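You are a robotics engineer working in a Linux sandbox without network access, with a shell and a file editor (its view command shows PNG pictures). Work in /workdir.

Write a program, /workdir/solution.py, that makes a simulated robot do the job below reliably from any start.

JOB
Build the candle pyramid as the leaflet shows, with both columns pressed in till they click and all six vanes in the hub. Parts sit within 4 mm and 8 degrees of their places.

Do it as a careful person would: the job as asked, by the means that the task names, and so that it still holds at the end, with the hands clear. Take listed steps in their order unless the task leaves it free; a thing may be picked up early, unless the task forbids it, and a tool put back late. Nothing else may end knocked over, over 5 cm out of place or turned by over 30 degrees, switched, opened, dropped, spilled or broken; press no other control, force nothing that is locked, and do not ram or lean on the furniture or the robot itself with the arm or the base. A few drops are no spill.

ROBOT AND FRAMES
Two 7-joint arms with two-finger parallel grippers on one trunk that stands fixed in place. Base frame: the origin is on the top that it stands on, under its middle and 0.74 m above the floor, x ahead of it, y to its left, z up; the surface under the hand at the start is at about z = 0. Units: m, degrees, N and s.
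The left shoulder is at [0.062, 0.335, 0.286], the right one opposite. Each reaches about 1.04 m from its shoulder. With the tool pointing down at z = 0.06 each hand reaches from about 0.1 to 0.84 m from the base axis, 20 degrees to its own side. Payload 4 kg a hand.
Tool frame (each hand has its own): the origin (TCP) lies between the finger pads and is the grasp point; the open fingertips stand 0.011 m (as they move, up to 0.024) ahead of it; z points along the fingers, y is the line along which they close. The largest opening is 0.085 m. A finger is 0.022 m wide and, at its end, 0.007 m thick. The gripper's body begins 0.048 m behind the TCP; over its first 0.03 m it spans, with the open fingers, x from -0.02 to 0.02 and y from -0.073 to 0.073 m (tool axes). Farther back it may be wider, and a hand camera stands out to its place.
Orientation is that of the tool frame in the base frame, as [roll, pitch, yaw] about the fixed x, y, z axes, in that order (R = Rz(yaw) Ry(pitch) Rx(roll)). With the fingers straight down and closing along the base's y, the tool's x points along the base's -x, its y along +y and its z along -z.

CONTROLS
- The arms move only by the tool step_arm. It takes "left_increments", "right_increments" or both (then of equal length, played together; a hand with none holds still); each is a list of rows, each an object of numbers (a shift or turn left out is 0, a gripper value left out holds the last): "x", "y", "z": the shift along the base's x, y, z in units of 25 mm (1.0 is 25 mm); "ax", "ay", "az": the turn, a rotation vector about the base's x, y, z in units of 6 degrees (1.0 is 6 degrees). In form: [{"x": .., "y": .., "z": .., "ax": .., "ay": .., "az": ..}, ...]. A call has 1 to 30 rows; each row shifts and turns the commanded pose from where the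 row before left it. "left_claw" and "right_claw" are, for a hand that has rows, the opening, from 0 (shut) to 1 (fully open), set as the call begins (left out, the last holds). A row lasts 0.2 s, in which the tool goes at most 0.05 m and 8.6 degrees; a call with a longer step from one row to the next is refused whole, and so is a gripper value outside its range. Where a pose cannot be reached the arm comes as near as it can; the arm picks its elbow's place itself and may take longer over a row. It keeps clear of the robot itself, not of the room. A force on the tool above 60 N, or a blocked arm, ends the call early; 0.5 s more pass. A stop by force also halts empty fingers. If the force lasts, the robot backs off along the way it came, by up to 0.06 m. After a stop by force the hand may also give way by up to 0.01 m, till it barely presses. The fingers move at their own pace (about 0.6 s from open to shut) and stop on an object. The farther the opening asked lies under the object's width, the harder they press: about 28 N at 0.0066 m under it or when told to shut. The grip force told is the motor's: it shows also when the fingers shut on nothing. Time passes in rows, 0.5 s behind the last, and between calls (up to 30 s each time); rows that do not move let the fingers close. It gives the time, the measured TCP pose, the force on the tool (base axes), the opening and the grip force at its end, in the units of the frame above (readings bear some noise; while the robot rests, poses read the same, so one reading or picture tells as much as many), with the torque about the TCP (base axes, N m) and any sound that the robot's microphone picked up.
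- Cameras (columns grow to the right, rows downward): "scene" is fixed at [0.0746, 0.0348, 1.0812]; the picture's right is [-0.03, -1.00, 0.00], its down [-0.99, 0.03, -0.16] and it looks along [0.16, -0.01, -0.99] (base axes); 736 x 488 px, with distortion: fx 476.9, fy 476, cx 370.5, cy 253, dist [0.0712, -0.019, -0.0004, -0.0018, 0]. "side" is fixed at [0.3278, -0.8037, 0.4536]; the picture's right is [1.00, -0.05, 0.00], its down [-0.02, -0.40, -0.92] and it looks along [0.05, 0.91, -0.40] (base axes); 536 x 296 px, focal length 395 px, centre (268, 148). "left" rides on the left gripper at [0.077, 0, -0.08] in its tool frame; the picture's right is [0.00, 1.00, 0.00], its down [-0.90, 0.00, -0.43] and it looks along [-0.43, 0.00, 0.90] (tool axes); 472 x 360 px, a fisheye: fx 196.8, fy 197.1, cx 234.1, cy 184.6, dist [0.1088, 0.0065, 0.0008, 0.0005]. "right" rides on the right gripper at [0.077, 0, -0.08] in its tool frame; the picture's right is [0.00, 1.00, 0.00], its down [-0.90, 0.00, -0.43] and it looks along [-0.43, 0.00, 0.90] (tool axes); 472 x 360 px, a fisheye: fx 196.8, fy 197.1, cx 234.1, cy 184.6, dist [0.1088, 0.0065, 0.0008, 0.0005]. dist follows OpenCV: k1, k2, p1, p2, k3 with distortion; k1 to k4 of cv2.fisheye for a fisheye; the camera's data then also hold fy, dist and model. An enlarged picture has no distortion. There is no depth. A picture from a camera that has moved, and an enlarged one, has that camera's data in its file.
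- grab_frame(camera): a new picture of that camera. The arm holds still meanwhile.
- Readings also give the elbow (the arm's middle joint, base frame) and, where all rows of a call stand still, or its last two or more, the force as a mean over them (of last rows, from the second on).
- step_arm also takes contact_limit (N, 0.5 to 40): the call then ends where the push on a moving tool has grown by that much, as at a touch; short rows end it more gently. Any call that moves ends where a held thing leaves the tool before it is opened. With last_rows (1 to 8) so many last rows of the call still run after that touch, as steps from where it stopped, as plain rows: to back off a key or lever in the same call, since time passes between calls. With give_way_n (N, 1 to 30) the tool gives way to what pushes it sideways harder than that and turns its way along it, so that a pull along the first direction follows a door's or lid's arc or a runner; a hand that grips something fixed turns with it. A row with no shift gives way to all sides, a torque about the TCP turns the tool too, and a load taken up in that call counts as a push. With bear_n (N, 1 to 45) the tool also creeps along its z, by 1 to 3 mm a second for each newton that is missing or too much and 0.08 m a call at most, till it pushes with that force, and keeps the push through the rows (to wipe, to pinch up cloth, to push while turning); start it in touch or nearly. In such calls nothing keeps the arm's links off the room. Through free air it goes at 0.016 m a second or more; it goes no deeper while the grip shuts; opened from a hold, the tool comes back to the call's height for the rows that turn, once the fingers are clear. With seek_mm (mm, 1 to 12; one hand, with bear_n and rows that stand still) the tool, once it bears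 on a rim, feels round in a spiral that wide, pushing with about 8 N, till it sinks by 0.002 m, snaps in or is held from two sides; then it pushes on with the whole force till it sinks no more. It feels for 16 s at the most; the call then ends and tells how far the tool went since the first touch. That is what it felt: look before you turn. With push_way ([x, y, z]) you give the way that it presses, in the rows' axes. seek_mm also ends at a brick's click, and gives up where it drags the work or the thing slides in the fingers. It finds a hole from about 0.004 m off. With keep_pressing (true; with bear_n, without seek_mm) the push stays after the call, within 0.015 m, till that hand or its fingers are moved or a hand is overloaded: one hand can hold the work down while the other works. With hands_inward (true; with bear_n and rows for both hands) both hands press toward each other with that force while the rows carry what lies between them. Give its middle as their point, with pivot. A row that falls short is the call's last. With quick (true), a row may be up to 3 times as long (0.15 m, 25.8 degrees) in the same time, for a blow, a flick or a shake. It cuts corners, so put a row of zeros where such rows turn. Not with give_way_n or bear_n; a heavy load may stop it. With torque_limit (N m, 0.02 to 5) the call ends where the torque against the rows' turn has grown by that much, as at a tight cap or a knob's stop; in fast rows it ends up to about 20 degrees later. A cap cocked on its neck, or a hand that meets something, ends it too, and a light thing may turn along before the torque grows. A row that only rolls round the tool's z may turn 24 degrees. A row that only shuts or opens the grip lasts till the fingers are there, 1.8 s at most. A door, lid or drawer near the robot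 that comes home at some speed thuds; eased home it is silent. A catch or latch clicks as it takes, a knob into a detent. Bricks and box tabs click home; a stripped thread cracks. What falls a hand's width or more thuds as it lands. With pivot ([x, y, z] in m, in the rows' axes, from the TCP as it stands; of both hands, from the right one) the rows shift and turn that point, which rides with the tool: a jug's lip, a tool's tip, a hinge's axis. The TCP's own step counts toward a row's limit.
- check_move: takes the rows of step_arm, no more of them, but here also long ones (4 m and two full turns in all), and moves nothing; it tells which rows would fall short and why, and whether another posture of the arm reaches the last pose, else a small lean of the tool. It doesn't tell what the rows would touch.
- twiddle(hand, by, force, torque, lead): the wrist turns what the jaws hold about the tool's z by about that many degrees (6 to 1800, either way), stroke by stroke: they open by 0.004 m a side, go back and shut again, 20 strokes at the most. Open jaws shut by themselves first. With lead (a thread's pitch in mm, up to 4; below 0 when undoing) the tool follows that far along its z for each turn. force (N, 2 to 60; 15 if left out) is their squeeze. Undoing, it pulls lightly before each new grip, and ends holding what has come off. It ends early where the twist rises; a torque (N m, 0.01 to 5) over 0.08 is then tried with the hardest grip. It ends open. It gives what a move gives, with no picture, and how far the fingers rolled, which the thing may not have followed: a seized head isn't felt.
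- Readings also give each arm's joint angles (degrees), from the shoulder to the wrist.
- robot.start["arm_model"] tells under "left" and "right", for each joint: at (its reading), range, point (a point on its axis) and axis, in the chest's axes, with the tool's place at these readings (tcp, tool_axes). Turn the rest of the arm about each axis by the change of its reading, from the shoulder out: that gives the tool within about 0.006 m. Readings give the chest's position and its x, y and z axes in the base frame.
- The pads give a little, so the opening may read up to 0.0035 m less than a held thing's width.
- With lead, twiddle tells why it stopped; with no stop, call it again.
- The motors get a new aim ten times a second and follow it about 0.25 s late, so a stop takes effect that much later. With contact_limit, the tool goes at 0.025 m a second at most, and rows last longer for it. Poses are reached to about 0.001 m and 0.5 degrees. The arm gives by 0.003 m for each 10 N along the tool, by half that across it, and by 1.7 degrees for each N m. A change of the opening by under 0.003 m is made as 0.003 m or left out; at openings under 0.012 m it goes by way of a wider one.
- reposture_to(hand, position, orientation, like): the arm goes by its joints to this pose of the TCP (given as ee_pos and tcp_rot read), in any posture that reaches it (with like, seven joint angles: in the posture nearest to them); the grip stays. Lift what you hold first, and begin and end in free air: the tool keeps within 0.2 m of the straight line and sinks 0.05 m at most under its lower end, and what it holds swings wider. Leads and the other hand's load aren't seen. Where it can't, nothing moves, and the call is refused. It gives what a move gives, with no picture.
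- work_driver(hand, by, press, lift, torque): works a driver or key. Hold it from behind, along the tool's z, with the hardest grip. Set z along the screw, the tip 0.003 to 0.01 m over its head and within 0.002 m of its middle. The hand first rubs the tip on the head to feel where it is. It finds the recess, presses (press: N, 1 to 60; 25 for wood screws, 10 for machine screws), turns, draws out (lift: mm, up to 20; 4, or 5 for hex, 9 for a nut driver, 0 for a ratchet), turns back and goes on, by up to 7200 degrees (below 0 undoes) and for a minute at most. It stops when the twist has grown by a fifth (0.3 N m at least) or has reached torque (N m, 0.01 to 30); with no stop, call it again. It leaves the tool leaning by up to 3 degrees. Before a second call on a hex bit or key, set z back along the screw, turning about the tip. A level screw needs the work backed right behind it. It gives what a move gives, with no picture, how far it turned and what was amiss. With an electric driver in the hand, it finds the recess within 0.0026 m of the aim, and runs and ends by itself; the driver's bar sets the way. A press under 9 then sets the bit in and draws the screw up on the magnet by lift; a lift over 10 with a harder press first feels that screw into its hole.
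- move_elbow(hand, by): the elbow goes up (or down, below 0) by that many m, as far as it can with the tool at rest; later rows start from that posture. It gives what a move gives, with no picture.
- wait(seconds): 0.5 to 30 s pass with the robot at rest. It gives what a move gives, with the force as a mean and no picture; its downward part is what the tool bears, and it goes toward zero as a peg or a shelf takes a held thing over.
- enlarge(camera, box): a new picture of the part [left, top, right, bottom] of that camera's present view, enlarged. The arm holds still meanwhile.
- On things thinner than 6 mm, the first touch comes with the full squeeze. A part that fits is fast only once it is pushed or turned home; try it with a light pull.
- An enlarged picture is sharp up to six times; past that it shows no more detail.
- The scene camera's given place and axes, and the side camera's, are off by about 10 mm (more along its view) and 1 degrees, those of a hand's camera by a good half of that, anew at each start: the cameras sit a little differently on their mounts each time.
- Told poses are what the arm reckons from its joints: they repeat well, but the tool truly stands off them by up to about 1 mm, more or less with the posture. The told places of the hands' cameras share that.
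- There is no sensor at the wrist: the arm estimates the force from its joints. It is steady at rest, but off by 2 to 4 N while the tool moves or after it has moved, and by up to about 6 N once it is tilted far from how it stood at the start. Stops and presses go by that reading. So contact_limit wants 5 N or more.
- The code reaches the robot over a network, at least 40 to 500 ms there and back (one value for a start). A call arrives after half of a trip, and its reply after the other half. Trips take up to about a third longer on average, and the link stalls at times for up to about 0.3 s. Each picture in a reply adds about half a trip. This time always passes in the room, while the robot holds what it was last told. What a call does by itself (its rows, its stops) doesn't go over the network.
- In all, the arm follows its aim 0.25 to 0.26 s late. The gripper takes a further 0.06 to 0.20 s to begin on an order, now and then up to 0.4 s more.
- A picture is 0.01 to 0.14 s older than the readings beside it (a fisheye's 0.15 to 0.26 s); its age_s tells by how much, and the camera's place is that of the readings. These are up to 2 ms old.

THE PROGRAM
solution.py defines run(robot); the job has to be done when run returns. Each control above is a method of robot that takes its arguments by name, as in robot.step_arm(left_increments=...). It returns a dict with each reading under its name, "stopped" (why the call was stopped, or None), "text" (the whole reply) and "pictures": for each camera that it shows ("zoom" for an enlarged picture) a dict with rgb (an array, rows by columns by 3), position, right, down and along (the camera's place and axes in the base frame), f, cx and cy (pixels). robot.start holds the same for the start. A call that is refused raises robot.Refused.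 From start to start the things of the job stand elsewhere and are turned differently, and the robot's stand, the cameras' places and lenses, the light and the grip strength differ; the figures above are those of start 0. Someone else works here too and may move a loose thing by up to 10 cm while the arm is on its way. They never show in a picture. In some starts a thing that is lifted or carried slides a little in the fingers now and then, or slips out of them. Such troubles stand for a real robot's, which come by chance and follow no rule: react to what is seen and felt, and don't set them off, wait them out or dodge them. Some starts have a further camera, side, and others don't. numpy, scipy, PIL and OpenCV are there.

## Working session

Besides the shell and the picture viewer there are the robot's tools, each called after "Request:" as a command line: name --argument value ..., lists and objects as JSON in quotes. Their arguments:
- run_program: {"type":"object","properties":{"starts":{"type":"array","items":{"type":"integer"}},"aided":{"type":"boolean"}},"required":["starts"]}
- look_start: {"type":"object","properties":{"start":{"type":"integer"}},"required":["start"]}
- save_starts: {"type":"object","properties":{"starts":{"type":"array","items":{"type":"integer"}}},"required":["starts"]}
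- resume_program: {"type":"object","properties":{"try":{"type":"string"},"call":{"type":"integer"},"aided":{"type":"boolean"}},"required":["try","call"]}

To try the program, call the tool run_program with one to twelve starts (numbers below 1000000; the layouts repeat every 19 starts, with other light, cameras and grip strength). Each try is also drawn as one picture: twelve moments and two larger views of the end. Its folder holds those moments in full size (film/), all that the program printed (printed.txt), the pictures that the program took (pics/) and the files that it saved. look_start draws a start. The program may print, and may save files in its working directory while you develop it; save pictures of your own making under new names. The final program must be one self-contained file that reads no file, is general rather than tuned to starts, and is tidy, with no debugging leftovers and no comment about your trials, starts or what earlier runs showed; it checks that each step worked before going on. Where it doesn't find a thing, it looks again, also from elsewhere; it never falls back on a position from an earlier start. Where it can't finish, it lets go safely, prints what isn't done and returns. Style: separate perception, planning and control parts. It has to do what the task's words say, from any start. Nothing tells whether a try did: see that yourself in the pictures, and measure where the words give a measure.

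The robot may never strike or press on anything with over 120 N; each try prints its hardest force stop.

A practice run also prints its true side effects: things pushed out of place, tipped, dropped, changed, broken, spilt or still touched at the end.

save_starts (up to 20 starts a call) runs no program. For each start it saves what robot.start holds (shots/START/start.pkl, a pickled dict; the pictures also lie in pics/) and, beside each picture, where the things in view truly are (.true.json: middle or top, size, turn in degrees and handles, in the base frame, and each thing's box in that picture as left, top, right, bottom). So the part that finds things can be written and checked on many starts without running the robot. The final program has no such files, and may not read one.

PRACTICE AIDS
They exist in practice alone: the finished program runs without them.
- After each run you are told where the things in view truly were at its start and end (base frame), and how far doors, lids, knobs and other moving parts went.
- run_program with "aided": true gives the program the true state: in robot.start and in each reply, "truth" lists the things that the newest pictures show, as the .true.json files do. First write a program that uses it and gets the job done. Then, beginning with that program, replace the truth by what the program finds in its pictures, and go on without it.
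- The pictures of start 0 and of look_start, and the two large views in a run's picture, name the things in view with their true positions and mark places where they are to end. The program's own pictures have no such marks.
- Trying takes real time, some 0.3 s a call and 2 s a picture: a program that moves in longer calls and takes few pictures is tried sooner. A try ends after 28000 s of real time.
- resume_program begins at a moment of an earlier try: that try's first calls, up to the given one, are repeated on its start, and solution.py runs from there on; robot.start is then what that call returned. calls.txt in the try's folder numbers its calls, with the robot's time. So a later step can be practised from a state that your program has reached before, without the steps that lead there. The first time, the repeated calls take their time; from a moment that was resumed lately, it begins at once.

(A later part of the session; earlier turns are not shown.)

```bash
cd /workdir && cat src/i_control.py src/j_mover.py src/k_scout.py
```

```text
# ======================================================================================================================
# Control 1: the robot's calls
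# ======================================================================================================================

class Setback(Exception):
    """A step didn't work out; it may be tried anew."""


class Rig:
    """The two arms and their cameras. An aim is the pose that an arm was last told to keep."""

    def __init__(self, robot):
        start = robot.start
        self.robot, self.readings = robot, dict(start)
        self.arms = {hand: Arm(start["arm_model"][hand], np.array(start["chest position"])) for hand in HANDS}
        self.lenses = {hand: inverse(MOUNT) for hand in HANDS}
        self.offsets = {hand: np.zeros(3) for hand in HANDS}
        self.aims = {hand: self.tool(hand) for hand in HANDS}
        self.clicks = 0

    def call(self, name, **arguments):
        try:
            reply = getattr(self.robot, name)(**arguments)
        except self.robot.Refused as refusal:
            raise Setback(f"{name} was refused: {refusal}") from refusal
        self.readings.update(reply)
        self.clicks += bool(re.search("heard:.*(snap|click)", reply["text"]))
        return reply

    def tool(self, hand):
        rot = Rotation.from_euler("xyz", self.readings[hand + "_tcp_rot"], degrees=True).as_matrix()
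        return pose(self.readings[hand + "_ee_pos"] + self.offsets[hand], rot)

    def joints(self, hand):
        return np.array(self.readings[hand + "_joint angles"], float)

    def opening(self, hand):
        return float(np.clip(self.readings[hand + "_opening"], 0, WIDEST))

    def force(self, hand):
        return np.array(self.readings[hand + "_wrist_force"])

    def camera(self, hand, tool=None):
        return (self.tool(hand) if tool is None else tool) @ inverse(self.lenses[hand])

    @staticmethod
    def _rows(start, end, step):
        """Rows for a straight move that begins and ends gently; step is the longest shift of a row."""
        shift, twist = end[:3, 3] - start[:3, 3], rotation_vector(end[:3, :3] @ start[:3, :3].T)
        length = max(norm(shift) / step, norm(twist) / min(8.0, 2 + 180 * step))
        if length < 1e-3:
            return []
        for count in itertools.count(1):
            shares = np.minimum(np.minimum(np.arange(count) + 1, count - np.arange(count)) / 2.5, 1)
            if shares.sum() >= length:
                whole = np.concatenate([shift / 0.025, twist / 6])
                return [dict(zip(("x", "y", "z", "ax", "ay", "az"), (share * whole).tolist()))
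                        for share in shares / shares.sum()]

    def _play(self, hand, stops, step, **options):
        poses = [self.aims[hand], *stops]
        rows = [row for a, b in zip(poses, poses[1:]) for row in self._rows(a, b, step)] + [{}]
        for first in range(0, len(rows), 30):
            stopped = self.call("step_arm", **{hand + "_increments": rows[first:first + 30]}, **options)["stopped"]
            if stopped:
                self.aims[hand] = self.tool(hand)
                return stopped
        self.aims[hand] = poses[-1]
        return None

    def _off(self, hand, goal, distance, angle):
        miss = difference(goal, self.tool(hand))
        return norm(miss[:3]) > distance or math.degrees(norm(miss[3:])) > angle

    def glide(self, hand, stops, step=0.04, opening=None, **options):
        """Moves in straight lines through some tool poses; gives the reason if the move was stopped.

        The arm scatters round its aim, so a single reading mends the aim only in part.
        """
        if opening is not None:
            options[hand + "_claw"] = float(np.clip(opening / WIDEST, 0, 1))
        stopped = self._play(hand, stops, step, **options)
        if stops:
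            share = 1.0 if self._off(hand, self.aims[hand], 1.5 * MM, 1.0) else 0.35
            self.aims[hand] = between(self.aims[hand], self.tool(hand), share)
        return stopped

    def settle(self, hand, goal, step=0.012, within=MM):
        """Goes to a pose nearby, again and again till it is hit well enough."""
        for _ in range(3):
            stopped = self.glide(hand, [goal], step)
            if stopped:
                raise Setback(f"the {hand} hand was stopped: {stopped}")
            if not self._off(hand, goal, within, 1.0):
                return
        if self._off(hand, goal, within + 0.002, 3.0):
            raise Setback(f"the {hand} hand fell short")

    def press(self, hand, *goals):
        """Aims at poses that the tool may not reach, which makes the arm push, and lets off where the tool got to."""
        self._play(hand, goals, 0.0012)
        lag = (self.tool(hand)[2, 3] - self.aims[hand][2, 3]) * Z
        if lag[2] > 0.6 * MM:
            self._play(hand, [shifted(self.aims[hand], lag)], 0.003)

    def set_fingers(self, hand, opening):
        self.glide(hand, [], opening=opening)
        return self.opening(hand)

    def take_route(self, hand, steps, step=0.04):
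        """Follows the steps of a route and checks that the tool got there; where it is stopped, it goes back a little."""
        for straight, group in itertools.groupby(steps, lambda s: s.ndim == 2):
            for stops in [list(group)] if straight else group:
                if straight:
                    trail = [self.tool(hand), *line(self.tool(hand), *stops)]
                    stopped = self.glide(hand, stops, step)
                else:
                    trail = [self.arms[hand].tool(joints) for joints in np.linspace(self.joints(hand), stops, 40)]
                    stopped = self._reposture(hand, trail[-1], stops)
                if stopped:
                    reached = np.argmin([norm(difference(tool, self.tool(hand)) * np.repeat([1, 0.2], 3)) for tool in trail])
                    self.glide(hand, [trail[max(0, reached - 6)]], 0.02)
                if stopped or self._off(hand, trail[-1], 0.006, 3.0):
                    raise Setback(f"the {hand} hand didn't arrive: {stopped or 'it fell short'}")

    def _reposture(self, hand, goal, joints):
        angles = Rotation.from_matrix(goal[:3, :3]).as_euler("xyz", degrees=True)
        reply = self.call("reposture_to", hand=hand, position=goal[:3, 3].tolist(), orientation=angles.tolist(),
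                          like=joints.tolist())
        self.aims[hand] = self.tool(hand)
        return reply["stopped"]

    def picture(self, hand, box, shift=0.25, twist=0.04):
        """An enlarged picture; its camera may be off by about that shift in mm and that twist."""
        data = self.call("enlarge", camera=hand, box=[int(round(side)) for side in box])["pictures"]["zoom"]
        chain = [Unknown(np.eye(4), shift, twist), self.lenses[hand], inverse(self.tool(hand))]
        return Picture(data, chain, hand, self.cover(hand))

    def cover(self, hand):
        """The parts of the robot that may stand in the view of a hand's camera, as (shape, pose)."""
        other = other_hand(hand)
        return [(gripper_shape(self.opening(hand), False), self.tool(hand)), (MAST, np.eye(4)),
                (gripper_shape(self.opening(other)), self.tool(other)),
                *((BALL, pose(at)) for at in self.arms[other].balls(self.joints(other))),
                *((PILLAR, pose(arm.shoulder * [1, 1, 0])) for arm in self.arms.values())]

    def picture_of(self, hand, points, margin, **doubt):
        """An enlarged picture that shows some points with a margin round them."""
        seen = carry(inverse(self.camera(hand)), points)
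        pixels = fisheye_pixels(seen)
        pad = margin * FISHEYE["focal"][0] / norm(seen).min()
        middle = np.clip((pixels.min(0) + pixels.max(0)) / 2, 60, FISHEYE["size"] - 50)
        half = np.clip((pixels.max(0) - pixels.min(0)) / 2 + pad, 36, 125)
        half = np.maximum(half, 0.75 * half.max())
        low, high = np.maximum(middle - half, [30, 0]), np.minimum(middle + half, FISHEYE["size"] - [30, 0])
        return self.picture(hand, [*low, *high], **doubt)


class Mover:
    """Brings the hands to poses by planned routes, and points their cameras.

    A load is what a hand holds, as points in its tool's frame. A claim is the tool poses that it is about to go to.
    """

    def __init__(self, rig, room):
        self.rig, self.room = rig, room
        self.loads, self.claims = {hand: None for hand in HANDS}, {hand: [] for hand in HANDS}
        self.failures = collections.Counter()

    def _cloud(self, hand, tool, joints):
        """An arm with its hand and load, as clouds."""
        load = self.loads[hand]
        return [(self.rig.arms[hand].balls(joints), Arm.GIRTHS + np.minimum(0.007 * np.arange(len(Arm.GIRTHS)), 0.02)),
                (carry(tool, gripper_shape(self.rig.opening(hand)).skin), 0.012),
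                *([] if load is None else [(carry(tool, load), 0.005)])]

    def body(self, hand):
        """An arm where it is and where it is about to be, as clouds."""
        rig, clouds = self.rig, []
        for tool in [rig.tool(hand), *self.claims[hand]]:
            path = rig.arms[hand].follow(rig.joints(hand), line(rig.tool(hand), tool))
            clouds += self._cloud(hand, tool, rig.joints(hand) if path is None else path[-1])
        return clouds

    def space(self, hand, but=(), alone=False):
        """What a hand has to keep clear of, leaving out some things; alone leaves out the other arm."""
        clouds = self.room.clouds(*but) + [arm.foot for arm in self.rig.arms.values()]
        clouds += [] if alone else self.body(other_hand(hand))
        return Space(self.rig.arms[hand], self.rig.joints(hand), clouds, self.room.limits())

    def planner(self, *but):
        return Planner({hand: self.space(hand, but, alone=True) for hand in HANDS}, self.failures)

    def _try_route(self, hand, stops, opening=0.0):
        space, alone, load = self.space(hand), self.space(hand, alone=True), self.loads[hand]
        span = max(self.rig.opening(hand), opening)
        if any(space.hand_gap(stop, span) < min(0.01, alone.hand_gap(stop, span)) for stop in stops):
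            return False
        floor = 0.025 + max((t.corners[:, 2].max() for t in self.room.things if t.state == LOOSE), default=0)
        route = space.route(stops, span, load, min(floor, 0.22))
        if route:
            self.rig.take_route(hand, route, 0.04 if load is None else 0.028)
        return bool(route)

    def go(self, hand, stops, opening=0.0):
        """Goes to the first stop, so that the others can be reached from there; whether there was a way.

        If there is none at first, the other arm makes way, and then this one starts anew from its own side.
        """
        if self._try_route(hand, stops, opening):
            return True
        posture, _ = self.space(hand, alone=True).posture(stops)
        if posture is None:
            return False
        wanted = [cloud for stop in stops for cloud in self._cloud(hand, stop, posture)]
        return any(self.park(*how) and self._try_route(hand, stops, opening) for how in ((other_hand(hand), wanted), (hand,)))

    def park(self, hand, wanted=()):
        """Takes a hand up and out to its own side, well clear of the other arm and of some clouds that it wants."""
        side, space = heading(self.rig.tool(hand)[:3, 0]), self.space(hand)
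        later = Space(space.arm, space.joints, [*wanted, *self.body(other_hand(hand))], space.walls)
        across = (0.16, 0.24, 0.12) if hand == "left" else (1.15, 1.05, 1.25)
        tools = [pose(self.room.spot(back, left, height), hand_turn(way)) for left in across
                 for back in (0.33, 0.42, 0.24) for height in (0.36, 0.48) for way in (side, 0, 180, 90, -90)]

        def rest_of_cost(tool):
            posture, cost = space.posture([tool])
            if posture is None or space.hand_gap(tool, WIDEST) < 0.025:
                return math.inf
            return cost + 3000 * (0.08 - later.hand_gap(tool, WIDEST) - later.arm_gap(posture))

        ways = cheapest_first(((0.1 * abs(wrap(heading(t[:3, 0]) - side)) + 100 * t[2, 3], t) for t in tools), rest_of_cost)
        return any(self._try_route(hand, [tool]) for _, tool in itertools.islice(ways, 0, 12, 2))

    def within_reach(self, hand):
        """A quick test of whether a hand can stand at a tool pose."""
        space, opening = self.space(hand), self.rig.opening(hand)
        return lambda tool: space.arm.postures(tool) is not None and space.hand_gap(tool, opening) > 0.025

    def aim(self, hand, target, views):
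        """Points a camera at a target from the best that can be reached of some (heading, elevation, distance, cost).

        The other arm makes way if it must, unless it holds something.
        """
        for _ in range(2):
            space, fits, failed = self.space(hand), self.within_reach(hand), []
            for _, tool in cheapest_first(((cost, view_pose(target, *view)) for *view, cost in views),
                                          lambda t: 0.7 * space.posture([t])[1] if fits(t) else math.inf):
                if len(failed) < 7 and all(norm(tool[:3, 3] - place) > 0.07 for place in failed):
                    if self._try_route(hand, [tool]):
                        return True
                    failed.append(tool[:3, 3])
            if self.loads[other_hand(hand)] is not None or not self.park(other_hand(hand)):
                break
        return False


# ======================================================================================================================
# Control 2: taking pictures to keep track of the things
# ======================================================================================================================

BOARDS = ("base", "holder", "rack")
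OVERVIEWS = (("left", 0.25, 90), ("right", 0.85, -90), ("left", 0.35, 0), ("right", 0.78, 0), ("left", 0.5, 170),
             ("right", 0.65, -170))
ROUND_VIEWS = (("left", 115, 22), ("right", -115, 22), ("left", 55, 45), ("right", -55, 45))


class Scout:
    """Finds the things, and measures them from close by."""

    def __init__(self, rig, room, mover):
        self.rig, self.room, self.mover, self.mats = rig, room, mover, {}

    def _overview(self, turned_by):
        """Pictures of the whole work top from both hands."""
        pictures = []
        for hand, from_left, side in OVERVIEWS:
            if self.mover.aim(hand, self.room.spot(0.42, from_left), views_about(side + turned_by, 74, 0.46)):
                pictures += [self.rig.picture(hand, [x, y, x + 150, y + 125]) for x in (90, 228) for y in (0, 110)]
        if {picture.hand for picture in pictures} != set(HANDS):
            raise Setback("the cameras found no view of the work top")
        return pictures

    def _nearest_hand(self, place):
        return min(HANDS, key=lambda hand: abs(norm(self.rig.arms[hand].shoulder[:2] - place[:2]) - 0.35))

    def _views_of(self, place, radius, views, **doubt):
        """Pictures of what lies round a place, from some (hand, heading, elevation, distance)."""
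        pictures = []
        for hand, *view in views:
            if norm((self.rig.tool(other_hand(hand))[:3, 3] - place) * [1, 1, 0.5]) < 0.2:
                self.mover.park(other_hand(hand))
            if self.mover.aim(hand, place, views_about(*view)):
                pictures.append(self.rig.picture_of(hand, place[None], radius, **doubt))
        return pictures

    def _bounds(self):
        return self.room.spot(0.79, 1.25), self.room.spot(-0.03, -0.04)

    def first_survey(self, turned_by):
        """Finds the boards, calibrates the cameras on them, and then finds the parts, the walls and the clutter."""
        rig, room, pictures = self.rig, self.room, self._overview(turned_by)
        self.mats = {hand: mat_colour([p for p in pictures if p.hand == hand]) for hand in HANDS}
        volume = Volume(pictures, self.mats, *self._bounds(), top=0.025)
        guesses = {kind: proposals[0][1] for kind in BOARDS if (proposals := volume.propose(kind, 3))}
        close = "base" in guesses and self._views_of(guesses["base"][:3, 3], 0.15, [
            (hand, side + turned_by, 55, 0.44) for hand, side in (("right", -110), ("right", -10), ("left", 110), ("left", 10))])
        if not close:
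            raise Setback("the base wasn't seen")
        pictures += close
        for views_of_base in (close[-1:], close):
            boards = [examine(kind, guess, views_of_base if kind == "base" else pictures, self.mats, (), (14, 14, 0.2),
                              (0.1, 0.1, 5)) for kind, guess in guesses.items()]
            lenses, offsets, support = calibrate(pictures, boards)
            guesses = {board.kind: board.pose for board in boards}
        if support < 0.6:
            raise Setback("the cameras couldn't be calibrated")
        rig.lenses, rig.offsets = {hand: lens.value for hand, lens in lenses.items()}, offsets
        for board in boards:
            if board.score > 0.5:
                room.enter(board)
        volume = Volume(pictures, self.mats, *self._bounds())
        self._find_lost(volume, pictures)
        room.walls = walls_round(volume.mat())
        feet = [(MAST, np.eye(4)), *((PILLAR, pose(arm.shoulder * [1, 1, 0])) for arm in rig.arms.values())]
        room.clutter = volume.clutter(room.blockers() + feet, room.walls)

    def _find_lost(self, volume, pictures):
        """Gives the lost things that some pictures show, entered in the room."""
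        room = self.room
        wanted = collections.Counter(thing.kind for thing in room.lost)
        return [room.enter(found) for found in find_parts(volume, pictures, self.mats, wanted, room.things, room.lost)]

    def _study_knob(self, knob, pictures):
        """Finds which way the hole of a knob that may have rolled points, from some pictures and more from all round."""
        views = [(self._nearest_hand(knob.middle), side, 40, 0.29) for side in (45, 135, -135, -45)]
        pictures = [picture for picture in pictures if picture.shows(picture.project(knob.middle), 30)][:4]
        pictures += self._views_of(knob.middle, 0.015, views, shift=0.8)
        self.room.move(knob, knob_pose(knob, pictures, self.room.blockers(knob)))

    def _update(self, pictures, low, high):
        """Checks the loose things in a box against some pictures, and looks there for the lost ones."""
        room = self.room
        for thing in (t for t in room.things if t.state == LOOSE):
            if (low[:2] < thing.middle[:2]).all() and (thing.middle[:2] < high[:2]).all():
                seen = examine(thing.kind, thing.pose, pictures, self.mats, room.blockers(thing), (3, 3, 1), 2, spun=True)
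                if seen.score > 0.5:
                    room.move(thing, polish(seen, pictures, self.mats, room.blockers(thing)).pose)
                elif seen.score > 0:
                    room.lose(thing)
        for thing in self._find_lost(Volume(pictures, self.mats, low, high), pictures):
            if thing.kind == "knob":
                self._study_knob(thing, pictures)

    def survey(self, turned_by=0.0):
        self._update(self._overview(turned_by), *self._bounds())

    def search(self, place, turned_by=0.0):
        """Looks for lost things round a place on the top."""
        place = place * [1, 1, 0]
        views = [(self._nearest_hand(place), side + turned_by, 66, 0.42) for side in (-120, 0, 120)]
        pictures = self._views_of(place, 0.17, views)
        if len(pictures) > 1:
            self._update(pictures, place - 0.16, place + 0.16)

    def confirm(self, hand, part):
        """Measures a part anew from a hand that hovers over it; whether it was there.

        A part that has been missed before, and then found there again, needn't show as well.
        """
        shape, picture = part.shape, self.rig.picture_of(hand, part.corners, 0.012, shift=(0.2, 0.2, 5))
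        place = Unknown(part.pose @ pose(shape.middle), (2, 2, 0.7), (1.5, 1.5, 6))
        sighting = Sighting(picture, shape, [place, pose(-shape.middle)], self.room.blockers(part))
        part.score = fit([sighting], [place, picture.wobble], 0.01) * min(1.0, 0.5 + colour_support([sighting], self.mats))
        if part.score < max(0.4, 0.65 - 0.13 * part.misses):
            part.misses += 1
            return False
        self.room.move(part, place.value @ pose(-shape.middle))
        return True

    def watch(self, hand, part, stage, used=()):
        """Puts the free hand's camera where it sees how a part meets its seat; whether that could be done.

        It keeps away from the places of the eyes that have been used.
        """
        rig, watcher, mouths = self.rig, other_hand(hand), stage.mouths()
        shown = [(thing.shape, thing.pose) for thing in (part, *stage.guides)]
        scene = mouths, rig.camera(hand)[:3, 3], used, shown, self.room.blockers(part, *stage.guides) + rig.cover(watcher)[1:]
        views, present = watch_views(self.mover.within_reach(watcher), *scene), carry(inverse(rig.camera(watcher)), mouths.mean(0))
        if views and norm(present) < 0.36 and angle_between(present, turn(X, 16) @ Z) < 14:
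            if watch_cost(rig.camera(watcher)[:3, 3], *scene) < 25 + min(view[3] for view in views):
                return True
        return self.mover.aim(watcher, mouths.mean(0), views)

    def measure(self, part, chain, stage, places, hands, reach, guesses):
        """Fits a part, placed by a chain, together with its seat to new pictures; the first hand is the one that works.

        The guesses are further values to try for the chain's unknown.
        Gives the support of the part, of the seat's guides, and of these with all that carries them.
        """
        points = np.vstack([stage.mouths(), carry(part.pose, MOUTHS.get(part.kind, np.zeros((1, 3))) * MM)])
        pictures = [self.rig.picture_of(hand, points, 0.03, shift=shift, twist=twist)
                    for hand, shift, twist in zip(hands, (0.3, 0.8), (0.05, 0.15))]
        own = [Sighting(picture, part.shape, chain, self.room.blockers(part)) for picture in pictures]
        place, = (link for link in chain if isinstance(link, Unknown))
        fit_from([place.value, *guesses], own, place)
        supports = places.fit(self.room, stage.guides, pictures, reach, own, [place], part)
        return support_of(own), *supports

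    def inspect(self, seats, turned_by=0.0):
        """Looks at the pyramid from all round, and books in some seats just the parts that are seen in them."""
        room, (base,) = self.room, self.room.all("base")
        pictures = self._views_of(carry(base.pose, 0.11 * Z), 0.135, [
            (hand, side + turned_by, elevation, 0.36) for hand, side, elevation in ROUND_VIEWS])
        if len(pictures) < 2:
            raise Setback("the cameras found no views of the pyramid")
        if Places([base]).fit(room, [base], pictures, 0.008)[0] < SEEN:
            room.lose(base)
            raise Setback("the pyramid isn't where it was")
        for carrier in (thing for thing in room.all("turntable", "hub") if thing.state == FITTED):
            self._inspect_spin(carrier, pictures)
        for seat in seats:
            if all(guide is base or guide.state == FITTED for guide in seat.stages[0].guides):
                self._inspect_seat(seat, pictures)

    def _inspect_spin(self, carrier, pictures):
        """Finds how a part that can spin is turned, by its own edges and those of the parts in its holes."""
        room = self.room
        riders = [thing for thing in room.things if thing.carrier is carrier and thing.kind != "hub"]
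        room.move(carrier, carrier.pose @ spin(best_turn(carrier, riders, pictures, room.blockers(carrier, *riders))))
        places = Places([carrier])
        riding = [Sighting(picture, rider.shape, [*places.chain(carrier), inverse(carrier.pose) @ rider.pose],
                           room.blockers(rider)) for rider in riders for picture in pictures]
        places.fit(room, [carrier], pictures, 0.002, riding)

    def _inspect_seat(self, seat, pictures):
        room, booked = self.room, seat.part
        near = [part for part in room.all(*seat.kinds) if part.state == LOST
                or part.state == LOOSE and norm(part.pose[:3, 3] - seat.pose[:3, 3]) < 0.015]
        for part in [booked] if booked else sorted(near, key=lambda p: p.state == LOST):
            place = Unknown(part.pose if booked else seat.nearest(seat.pose if part.pose is None else part.pose), 2, (3, 3, 4))
            sightings = [Sighting(picture, part.shape, [place], room.blockers(part)) for picture in pictures]
            part.score = fit(sightings, [place], 0.003) * min(1.0, 0.4 + colour_support(sightings, self.mats))
            height = seat.height_of(place.value, 1.8 if booked else 1.0)
            if sum(len(s.points) for s in sightings) < 40:
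                return
            if height is not None and part.score > (0.3 if booked else 0.55):
                room.move(part, place.value)
                seat.book(part)
                seat.pushes_due = int(height > max(seat.leeway, 2.2 * MM) or (part.kind == "column" and not booked))
                return
        if booked:
            room.lose(booked)
```

```bash
cd /workdir && cat src/l_fitter.py src/m_job.py
```

```text
# ======================================================================================================================
# Control 3: taking a part and fitting it
# ======================================================================================================================

class Fitter:
    """One hand's work with one part, as a plan has it. The grip is the part's pose in the tool's frame.

    A push is how far the arm aims past where the part stops it; it gives about 2.5 N for each millimetre.
    """

    GENTLE_PUSH, FIRM_PUSHES, HARD_PUSHES = 0.003, (0.004, 0.008), (0.008, 0.013, 0.018)
    TWISTING_PUSHES = (0.005, 0.005, 0.005, 0.006, 0.006, 0.007, 0.008, 0.01, 0.012, 0.014)
    SLIPS = [step for size in (1, -1, 2, -2)
             for step in (pose(0.004 * size * Z), pose(0.004 * size * X), pose(rot=turn(Y, 10 * size)))]

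    def __init__(self, scout, plan):
        self.rig, self.room, self.mover, self.scout = scout.rig, scout.room, scout.mover, scout
        self.plan, self.hand, self.part = plan, plan.hand, plan.part
        self.grip = self.routed_grip = plan.grip
        self.origin, self.watchers, self.places, self.clicks = None, [plan.hand], Places([]), self.rig.clicks

    @property
    def tool(self):
        return self.rig.tool(self.hand)

    @property
    def holds(self):
        return abs(self.rig.opening(self.hand) - self.plan.grasp.width) < 0.0042

    @property
    def clicked(self):
        return self.rig.clicks > self.clicks

    def _follow(self):
        """Keeps the part's pose with the hand, as long as it is in the fingers."""
        self.room.move(self.part, self.tool @ self.grip)
        if not self.holds:
            raise Setback(f"the {self.part.kind} isn't in the fingers")
        self.mover.loads[self.hand] = carry(self.grip, thinned(self.part.shape.skin, 0.003))

    def _approach(self, opening, twist=0.0):
        """Hovers over the part in a posture that can twist it, looks at it again and brings the fingers just short of it."""
        rig, hand, part, plan = self.rig, self.hand, self.part, self.plan
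        path = pick_path(part, part.pose @ plan.tool)
        if not self.mover.go(hand, [path[0], *twist_path(part, plan.tool, twist)], opening):
            raise Setback(f"the {hand} hand found no way to the {part.kind}")
        rig.set_fingers(hand, opening)
        for _ in range(3):
            if not self.scout.confirm(hand, part):
                if part.state == FITTED:
                    break
                self.room.lose(part)
                raise Setback(f"the {part.kind} isn't where it was")
            planned, path = path, pick_path(part, part.pose @ plan.tool)
            rig.settle(hand, path[0], within=2 * MM)
            if norm(planned[-1][:3, 3] - path[-1][:3, 3]) < 0.003:
                break
        if all(rig.glide(hand, [path[2]], 0.005, contact_limit=limit) for limit in (9, 12)):
            rig.glide(hand, [path[0]], 0.01)
            if part.state == LOOSE:
                self.room.lose(part)
            raise Setback(f"the fingers met something on their way to the {part.kind}")
        return path

    def _grasp(self, twist=0.0):
        path = self._approach(self.plan.opening, twist)
        self.rig.settle(self.hand, path[-1], 0.003, 0.8 * MM)
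        self.rig.set_fingers(self.hand, 0)

    def twist(self, angle):
        """Turns a part that can spin in its seat."""
        rig, hand, part = self.rig, self.hand, self.part
        self._grasp(angle)
        if self.holds:
            rig.glide(hand, [swung(rig.aims[hand], part.pose, angle)], 0.012)
            self.room.move(part, part.pose @ spin(angle))
        self._draw_off()

    def pick(self):
        self._grasp()
        if not self.holds:
            self.leave()
            raise Setback(f"the fingers missed the {self.part.kind}")
        self.part.state, self.part.unreached, self.origin = HELD, 0, self.tool @ self.grip
        self._follow()
        self.rig.glide(self.hand, [shifted(self.tool, 0.03 * Z)], 0.006)
        self._follow()

    def _measure(self, stage, reach):
        """Measures how the part lies in the fingers and where its seat is; gives the supports as Scout.measure does."""
        self._follow()
        pads = pose((fingertip(self.plan.grasp.width) - 0.006) * Z)
        slip = Unknown(pads, (2, 0.3, 2), (3 if self.part.kind in SPINS else 1, 5, 1.5))
        chain = [self.tool, slip, inverse(pads) @ self.grip]
        guesses = [self.plan.grip @ inverse(self.grip) @ pads, *(pads @ step for step in self.SLIPS)]
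        supports = self.scout.measure(self.part, chain, stage, self.places, self.watchers, reach, guesses)
        if supports[0] > SEEN:
            self.grip = slip.value @ inverse(pads) @ self.grip
        self._follow()
        if angle_between(self.grip[:3, 2], self.routed_grip[:3, 2]) > 18:
            raise Setback(f"the {self.part.kind} has turned in the fingers")
        return supports

    def _tool_at(self, stage, height):
        """The tool's pose when the part stands that high over its seat."""
        return stage.nearest(self.part.pose) @ pose(height * Z) @ inverse(self.grip)

    def _lookout(self, stage):
        return lookout(self.part.kind, self._tool_at(stage, stage.depth + 0.07))

    def _height(self, stage):
        """How high the held part stands over its seat."""
        self._follow()
        return carry(inverse(stage.pose), self.part.pose[:3, 3])[2]

    def bring(self, seats):
        """Takes the held part over the best of some seats, and gives that seat; None if it can't be taken there."""
        hand, planner, self.routed_grip = self.hand, self.mover.planner(), self.grip
        landings = planner.ranked(hand, planner.landings(seats, self.grip, self.plan.grasp.release))
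        for _, (seat, goal) in itertools.islice(landings, 0, 9, 2):
            path = seat_path(seat, goal, self.grip)
            if self.mover.go(hand, [lookout(self.part.kind, path[0]), path[0], path[-1]]):
                return seat
        return None

    def _watch(self, stage, used=()):
        hand = self.hand
        self.watchers = [hand, other_hand(hand)][:1 + self.scout.watch(hand, self.part, stage, used)]
        self.mover.claims[hand] = []

    def _line_up(self, stage, used):
        """Brings the part just over the mouth of its seat, by what both cameras see; whether they saw it well."""
        rig, hand = self.rig, self.hand
        rig.settle(hand, self._tool_at(stage, stage.depth + 0.012), within=2 * MM)
        self._follow()
        self.mover.claims[hand] = [self._tool_at(stage, 0), self._lookout(stage)]
        self._watch(stage, used)
        for look, reach in enumerate((0.006, 0.002, 0.002, 0.002)):
            if min(self._measure(stage, reach)) < SEEN:
                return False
            goal = self._tool_at(stage, stage.depth + 0.003)
            miss = goal[:3, 3] - rig.aims[hand][:3, 3]
            rig.settle(hand, goal, 0.004, 1.5 * MM)
            if look and norm(miss[:2]) < 0.9 * MM:
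                break
        return True

    def _enter(self, stage):
        """Dips the part into the mouth of its seat; where that fails, looks from elsewhere, and later tries beside it."""
        rig, hand, used, unseen = self.rig, self.hand, [], 0
        for aside in (*np.zeros((3, 3)), *ring(1.2 * MM, 5)[[0, 2, 4, 1, 3]]):
            if self._line_up(stage, used[:2]):
                over, under = (shifted(self._tool_at(stage, stage.depth + height), aside) for height in (0.002, -0.0035))
                rig.glide(hand, [over], 0.002)
                rig.press(hand, under)
                if self._height(stage) < stage.depth - 1.5 * MM:
                    return
                rig.glide(hand, [shifted(over, 0.01 * Z)], 0.004)
            elif (unseen := unseen + 1) == 3:
                raise Setback(f"the {self.part.kind} and its seat weren't seen well")
            used.append(rig.camera(other_hand(hand))[:3, 3])
            if not stage.firm:
                self._look_down(stage)
        raise Setback(f"the {self.part.kind} didn't go in")

    def _look_down(self, stage):
        """Measures part and seat afresh from well above."""
        self.rig.settle(self.hand, self._lookout(stage), within=2 * MM)
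        self.places = Places(stage.guides)
        if not any(self._measure(stage, reach)[2] > SEEN for reach in (0.012, 0.003)):
            raise Setback("the pyramid isn't where it was")

    def _sink(self, stage, push, twists=()):
        """Aims some way down from where the part stands, and twists it there; how high it is then over its seat."""
        goal = shifted(self.rig.aims[self.hand], -push * stage.pose[:3, 2])
        self.rig.press(self.hand, goal, *(swung(goal, stage.pose, angle) for angle in twists))
        return self._height(stage)

    def _wring(self, seat):
        """Works a knob down its tight pin by twisting it to and fro under a light push; a hard one would jam it askew."""
        space, opening = self.mover.space(self.hand), self.rig.opening(self.hand)
        home = shifted(self.tool, -self._height(seat) * Z)
        twists = [angle for angle in (15, -15) if space.hand_gap(swung(home, seat.pose, angle), opening) > MM] + [0]
        for push in self.TWISTING_PUSHES:
            if self._sink(seat, min(push, self._height(seat) + 0.6 * push), twists) < 0.7 * MM:
                self._measure(seat, 0.002)
                if self._height(seat) < MM:
                    return

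    def insert(self, seat):
        """Puts the part in, a little at a time so that it can't be forced, and presses it home."""
        self._follow()
        self._look_down(seat.stages[0])
        for stage in seat.stages:
            self._enter(stage)
            if self.part.kind == "knob":
                return self._wring(seat)
            while (height := self._height(stage)) > 0.002:
                if self._sink(stage, min(height, 0.004)) > height - 0.8 * MM:
                    break
        self._sink(seat, self.GENTLE_PUSH + min(self._height(seat), 0.002))
        for push in self.HARD_PUSHES if self.plan.grasp is PIN_GRASP and self._height(seat) < 0.005 else ():
            if not self.clicked:
                self._sink(seat, push)

    def push_home(self):
        """Presses with shut fingers on a part that is in its seat but not home, harder each time."""
        rig, hand, part, seat = self.rig, self.hand, self.part, self.part.seat
        path = self._approach(0.0)
        rig.settle(hand, backed(path[-1], 0.002), 0.003)
        home = (seat.nearest(part.pose) @ self.plan.tool)[2, 3]
        for push in self.HARD_PUSHES if part.kind in ("column", "knob", "hub") else self.FIRM_PUSHES:
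            rig.press(hand, shifted(rig.aims[hand], -(min(self.tool[2, 3] - home, 0.003) + push) * Z))
            if self.clicked or (part.kind != "column" and self.tool[2, 3] < home + 0.3 * MM):
                break
        rig.glide(hand, [path[0]], 0.008)
        if self.clicked:
            self.room.move(part, seat.nearest(part.pose))
        self._watch(seat)

    def set_down(self, spot):
        """Lowers the part onto the mat."""
        self._follow()
        self._measure(spot, 0.008)
        self.rig.settle(self.hand, self._tool_at(spot, 0) @ pose(self.tool[2, :3] * 0.012), within=2 * MM)
        self.rig.glide(self.hand, [shifted(self._tool_at(spot, 0), -MM * Z)], 0.002, contact_limit=8)

    def _draw_off(self, backward=0.0):
        """Opens the fingers and draws them back by some distance, and then up till they are clear of the part."""
        rig, hand = self.rig, self.hand
        rig.set_fingers(hand, max(self.plan.grasp.release, rig.opening(hand) + 0.004))
        back = backed(self.tool, backward)
        tips = carry(back, gripper_shape(rig.opening(hand)).corners)[:, 2].min()
        rig.glide(hand, [back, shifted(back, max(0.01, self.part.corners[:, 2].max() + 0.02 - tips) * Z)], 0.008)

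    def let_go(self):
        self.mover.loads[self.hand], self.part.state = None, LOOSE if self.holds else LOST
        self._draw_off()

    def leave(self):
        """Lets go of the part outside a seat, where it may roll or topple, so that it has to be sought again."""
        part = self.part
        self.room.move(part, self.tool @ self.grip)
        self.room.lose(part)
        self.mover.loads[self.hand] = None
        self._draw_off(0.02 * (part.corners[:, 2].min() < 3 * MM))

    def check(self, seat):
        """Looks whether the part sits in its seat, books it there if it does, and gives its height over the seat."""
        part, place = self.part, Unknown(self.part.pose, 1.5, (3, 3, 4))
        guesses = [shifted(seat.nearest(part.pose), height * Z) for height in (0, 0.004)]
        support, *_ = self.scout.measure(part, [place], seat, Places(seat.guides), self.watchers, 0.004, guesses)
        height = seat.height_of(place.value)
        if support < SEEN or height is None:
            self.room.lose(part)
            raise Setback(f"the {part.kind} wasn't seen in its seat")
        self.room.move(part, place.value)
        seat.book(part)
        return height

    def _put_away(self):
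        """Sets the part down on a clearing, in the best rest that it can be given, or else where it was, or else here."""
        kind, planner = self.part.kind, self.mover.planner()
        ranks = [[spot for rest in rank for spot in planner.spots(kind, rest, planner.sites)] for rank in RANKED_RESTS[kind]]
        for spots in [*ranks, [Spot(kind, self.origin)]] * 2:
            self._follow()
            with contextlib.suppress(Setback):
                if spot := self.bring(spots):
                    self.set_down(spot)
                    return
        self._follow()
        self.rig.glide(self.hand, [shifted(self.tool, -self.part.corners[:, 2].min() * Z)], 0.004, contact_limit=6)

    def back_out(self):
        """Frees the hand after a setback."""
        self.mover.claims[self.hand] = []
        if self.part.state == HELD:
            self.plan.grasp = replace(self.plan.grasp, width=max(self.rig.opening(self.hand), 0.006))
            with contextlib.suppress(Setback):
                self._put_away()
            self.leave()


# ======================================================================================================================
# The job
# ======================================================================================================================

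class Job:
    """Goes through the leaflet's steps, and sees to it that a setback is made good."""

    PATIENCE, MOST_ROUNDS = 10, 120
    TURNS = (0, 30, -30, 15, -15, 45, -45)

    def __init__(self, robot):
        self.rig = Rig(robot)
        self.room = Room(find_walls(robot.start["pictures"]["scene"]))
        self.mover = Mover(self.rig, self.room)
        self.scout = Scout(self.rig, self.room, self.mover)
        self.steps, self.turns = leaflet_steps(self.room), itertools.cycle(self.TURNS)
        self.seats = [seat for seats in self.steps for seat in seats]
        self.sought, self.doubtful, self.inspected_at = set(), False, None

    def open_seats(self):
        """The empty seats of the first step that has any."""
        return next(filter(None, ([seat for seat in seats if seat.part is None] for seats in self.steps)), [])

    @contextlib.contextmanager
    def working(self, plan):
        """A fitter for a plan; after a setback its hand is freed, and the plan is liked less."""
        fitter, part = Fitter(self.scout, plan), plan.part
        tried = [part, (part, plan.hand), (part, plan.hand, plan.grasp)]
        try:
            yield fitter
        except Setback:
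            self.mover.failures.update(tried)
            part.unreached += fitter.origin is None
            self.doubtful |= norm(fitter.tool[:2, 3] - self.seats[0].carrier.pose[:2, 3]) < 0.13
            self.sought.discard(part)
            fitter.back_out()
            raise

    def choose(self, seats, most_moves=5):
        """A plan for one of the parts that belong in some seats: to fit it, or else to put it down better.

        Lying parts need more room and go first, and before all the vanes that the wheel is going to overhang.
        """
        def distance(part):
            return norm(part.pose[:2, 3] - seats[0].carrier.pose[:2, 3])

        parts = [part for part in self.room.all(*seats[0].kinds) if part.state == LOOSE]
        parts.sort(key=lambda part: (self.mover.failures[part] // 2, lean(part.pose) < 20, distance(part)))
        urgent = [part for part in parts if part.kind == "vane" and distance(part) < 0.24 and self.mover.failures[part] < 2]
        planner = functools.cache(self.mover.planner)
        plans = (planner(part).plan(part, seats, moves) for group in (urgent, parts) for moves in range(1, most_moves + 1)
                 for part in group if moves > 1 or part.unreached < 3)
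        return next(filter(None, plans), None)

    def present(self, seats):
        """Turns the turntable till one of some seats on it stands well clear of both columns; gives that seat."""
        turntable, options = seats[0].carrier, []
        home, columns = turntable.pose, heading(turntable.carrier.pose[:3, 0])
        for side in (columns + 90, columns - 90):
            angle, seat = min(((wrap(side - heading(s.pose[:3, 3] - home[:3, 3])), s) for s in seats), key=lambda e: abs(e[0]))
            angle *= abs(angle) > 12
            self.room.move(turntable, home @ spin(angle))
            plan = self.choose([seat], 1)
            self.room.move(turntable, home)
            options.append(((plan.cost if plan else 1000) + 25 * bool(angle) + 0.1 * abs(angle), angle, seat))
        _, angle, seat = min(options, key=lambda option: option[0])
        plan = angle and self.mover.planner(turntable).touch(turntable, SHAFT_GRASP, angle)
        if plan:
            with self.working(plan) as fitter:
                fitter.twist(angle)
        return seat

    def fit_one(self, seats):
        """Brings a part to one of some seats, or to where it can be taken better."""
        if "tree" in seats[0].kinds:
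            seats = [self.present(seats)]
        plan = self.choose(seats)
        if plan is None:
            self.sought.clear()
            self.doubtful = True
            for part in self.room.kit:
                part.unreached = 0
            self.scout.survey(next(self.turns))
            raise Setback(f"no {' or '.join(seats[0].kinds)} could be taken")
        with self.working(plan) as fitter:
            fitter.pick()
            seat = fitter.bring([plan.seat] if isinstance(plan.seat, Spot) else seats)
            if seat is None:
                raise Setback(f"the {plan.part.kind} can't be brought to its place as it is held")
            if isinstance(seat, Spot):
                fitter.set_down(seat)
                fitter.leave()
            else:
                fitter.insert(seat)
                fitter.let_go()
                proud = fitter.check(seat) > seat.leeway
                seat.pushes_due = 2 * (not fitter.clicked if plan.part.kind == "column" else proud)

    def push_home(self, seat):
        seat.pushes_due -= 1
        part = seat.part
        plan = part.kind in THUMBS and self.mover.planner(part).touch(part, THUMBS[part.kind])
        if plan:
            with self.working(plan) as fitter:
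                fitter.push_home()
                if fitter.check(seat) < 2 * MM and (fitter.clicked or part.kind != "column"):
                    seat.pushes_due = 0

    def seek(self):
        """Looks for the things that are newly lost: where they were last, and then all over the top."""
        new, turned_by = [thing for thing in self.room.lost if thing not in self.sought], next(self.turns)
        self.sought.update(new)
        for thing in new:
            if thing.state == LOST and thing.pose is not None:
                self.scout.search(thing.middle, turned_by)
        if any(thing.state == LOST for thing in new):
            self.scout.survey(turned_by)
        self.sought.intersection_update(self.room.lost)
        self.doubtful |= any(thing.state == LOST and thing.pose is not None for thing in new)

    def advance(self):
        """Does the next thing that is to be done; whether all is done.

        The pyramid is inspected after a setback near it, before the bar shuts it, and at the end.
        """
        seats, (base,) = self.open_seats(), self.room.all("base")
        milestone = "end" if not seats else "bar" if "bar" in seats[0].kinds else None
        proud = [seat for seat in self.seats if seat.part and seat.pushes_due]
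        if base.state == LOST:
            self.sought.discard(base)
            self.seek()
            if base.state == LOST:
                raise Setback("the base wasn't found")
        elif self.doubtful or (milestone and not proud and self.inspected_at != milestone):
            self.scout.inspect(self.seats, next(self.turns) / 2)
            self.doubtful, self.inspected_at = False, milestone
        elif not self.sought.issuperset(self.room.lost):
            self.seek()
        elif proud:
            self.push_home(proud[0])
        elif seats:
            self.inspected_at = None if milestone != "bar" else milestone
            self.fit_one(seats)
        else:
            return True
        return False

    def build(self):
        """Works till all is done, or till too many setbacks come in a row."""
        surveyed, setbacks, most_fitted = False, 0, 0
        for _ in range(self.MOST_ROUNDS):
            try:
                if not surveyed:
                    self.scout.first_survey(next(self.turns))
                    surveyed = True
                elif self.advance():
                    return
            except Setback as setback:
                print(f"Setback: {setback}.")
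                setbacks += 1
            fitted = sum(seat.part is not None for seat in self.seats)
            if fitted > most_fitted:
                setbacks, most_fitted = 0, fitted
            if setbacks >= self.PATIENCE:
                return

    def finish(self):
        """Takes both hands away, and tells what isn't done."""
        for hand in HANDS:
            with contextlib.suppress(Setback):
                self.mover.park(hand)
        missing = collections.Counter(" or ".join(seat.kinds) for seat in self.seats if seat.part is None)
        print("Not fitted: " + ", ".join(f"{count} {kind}" for kind, count in missing.items()) if missing
              else "The pyramid is built.")


def run(robot):
    job = Job(robot)
    job.build()
    job.finish()
```

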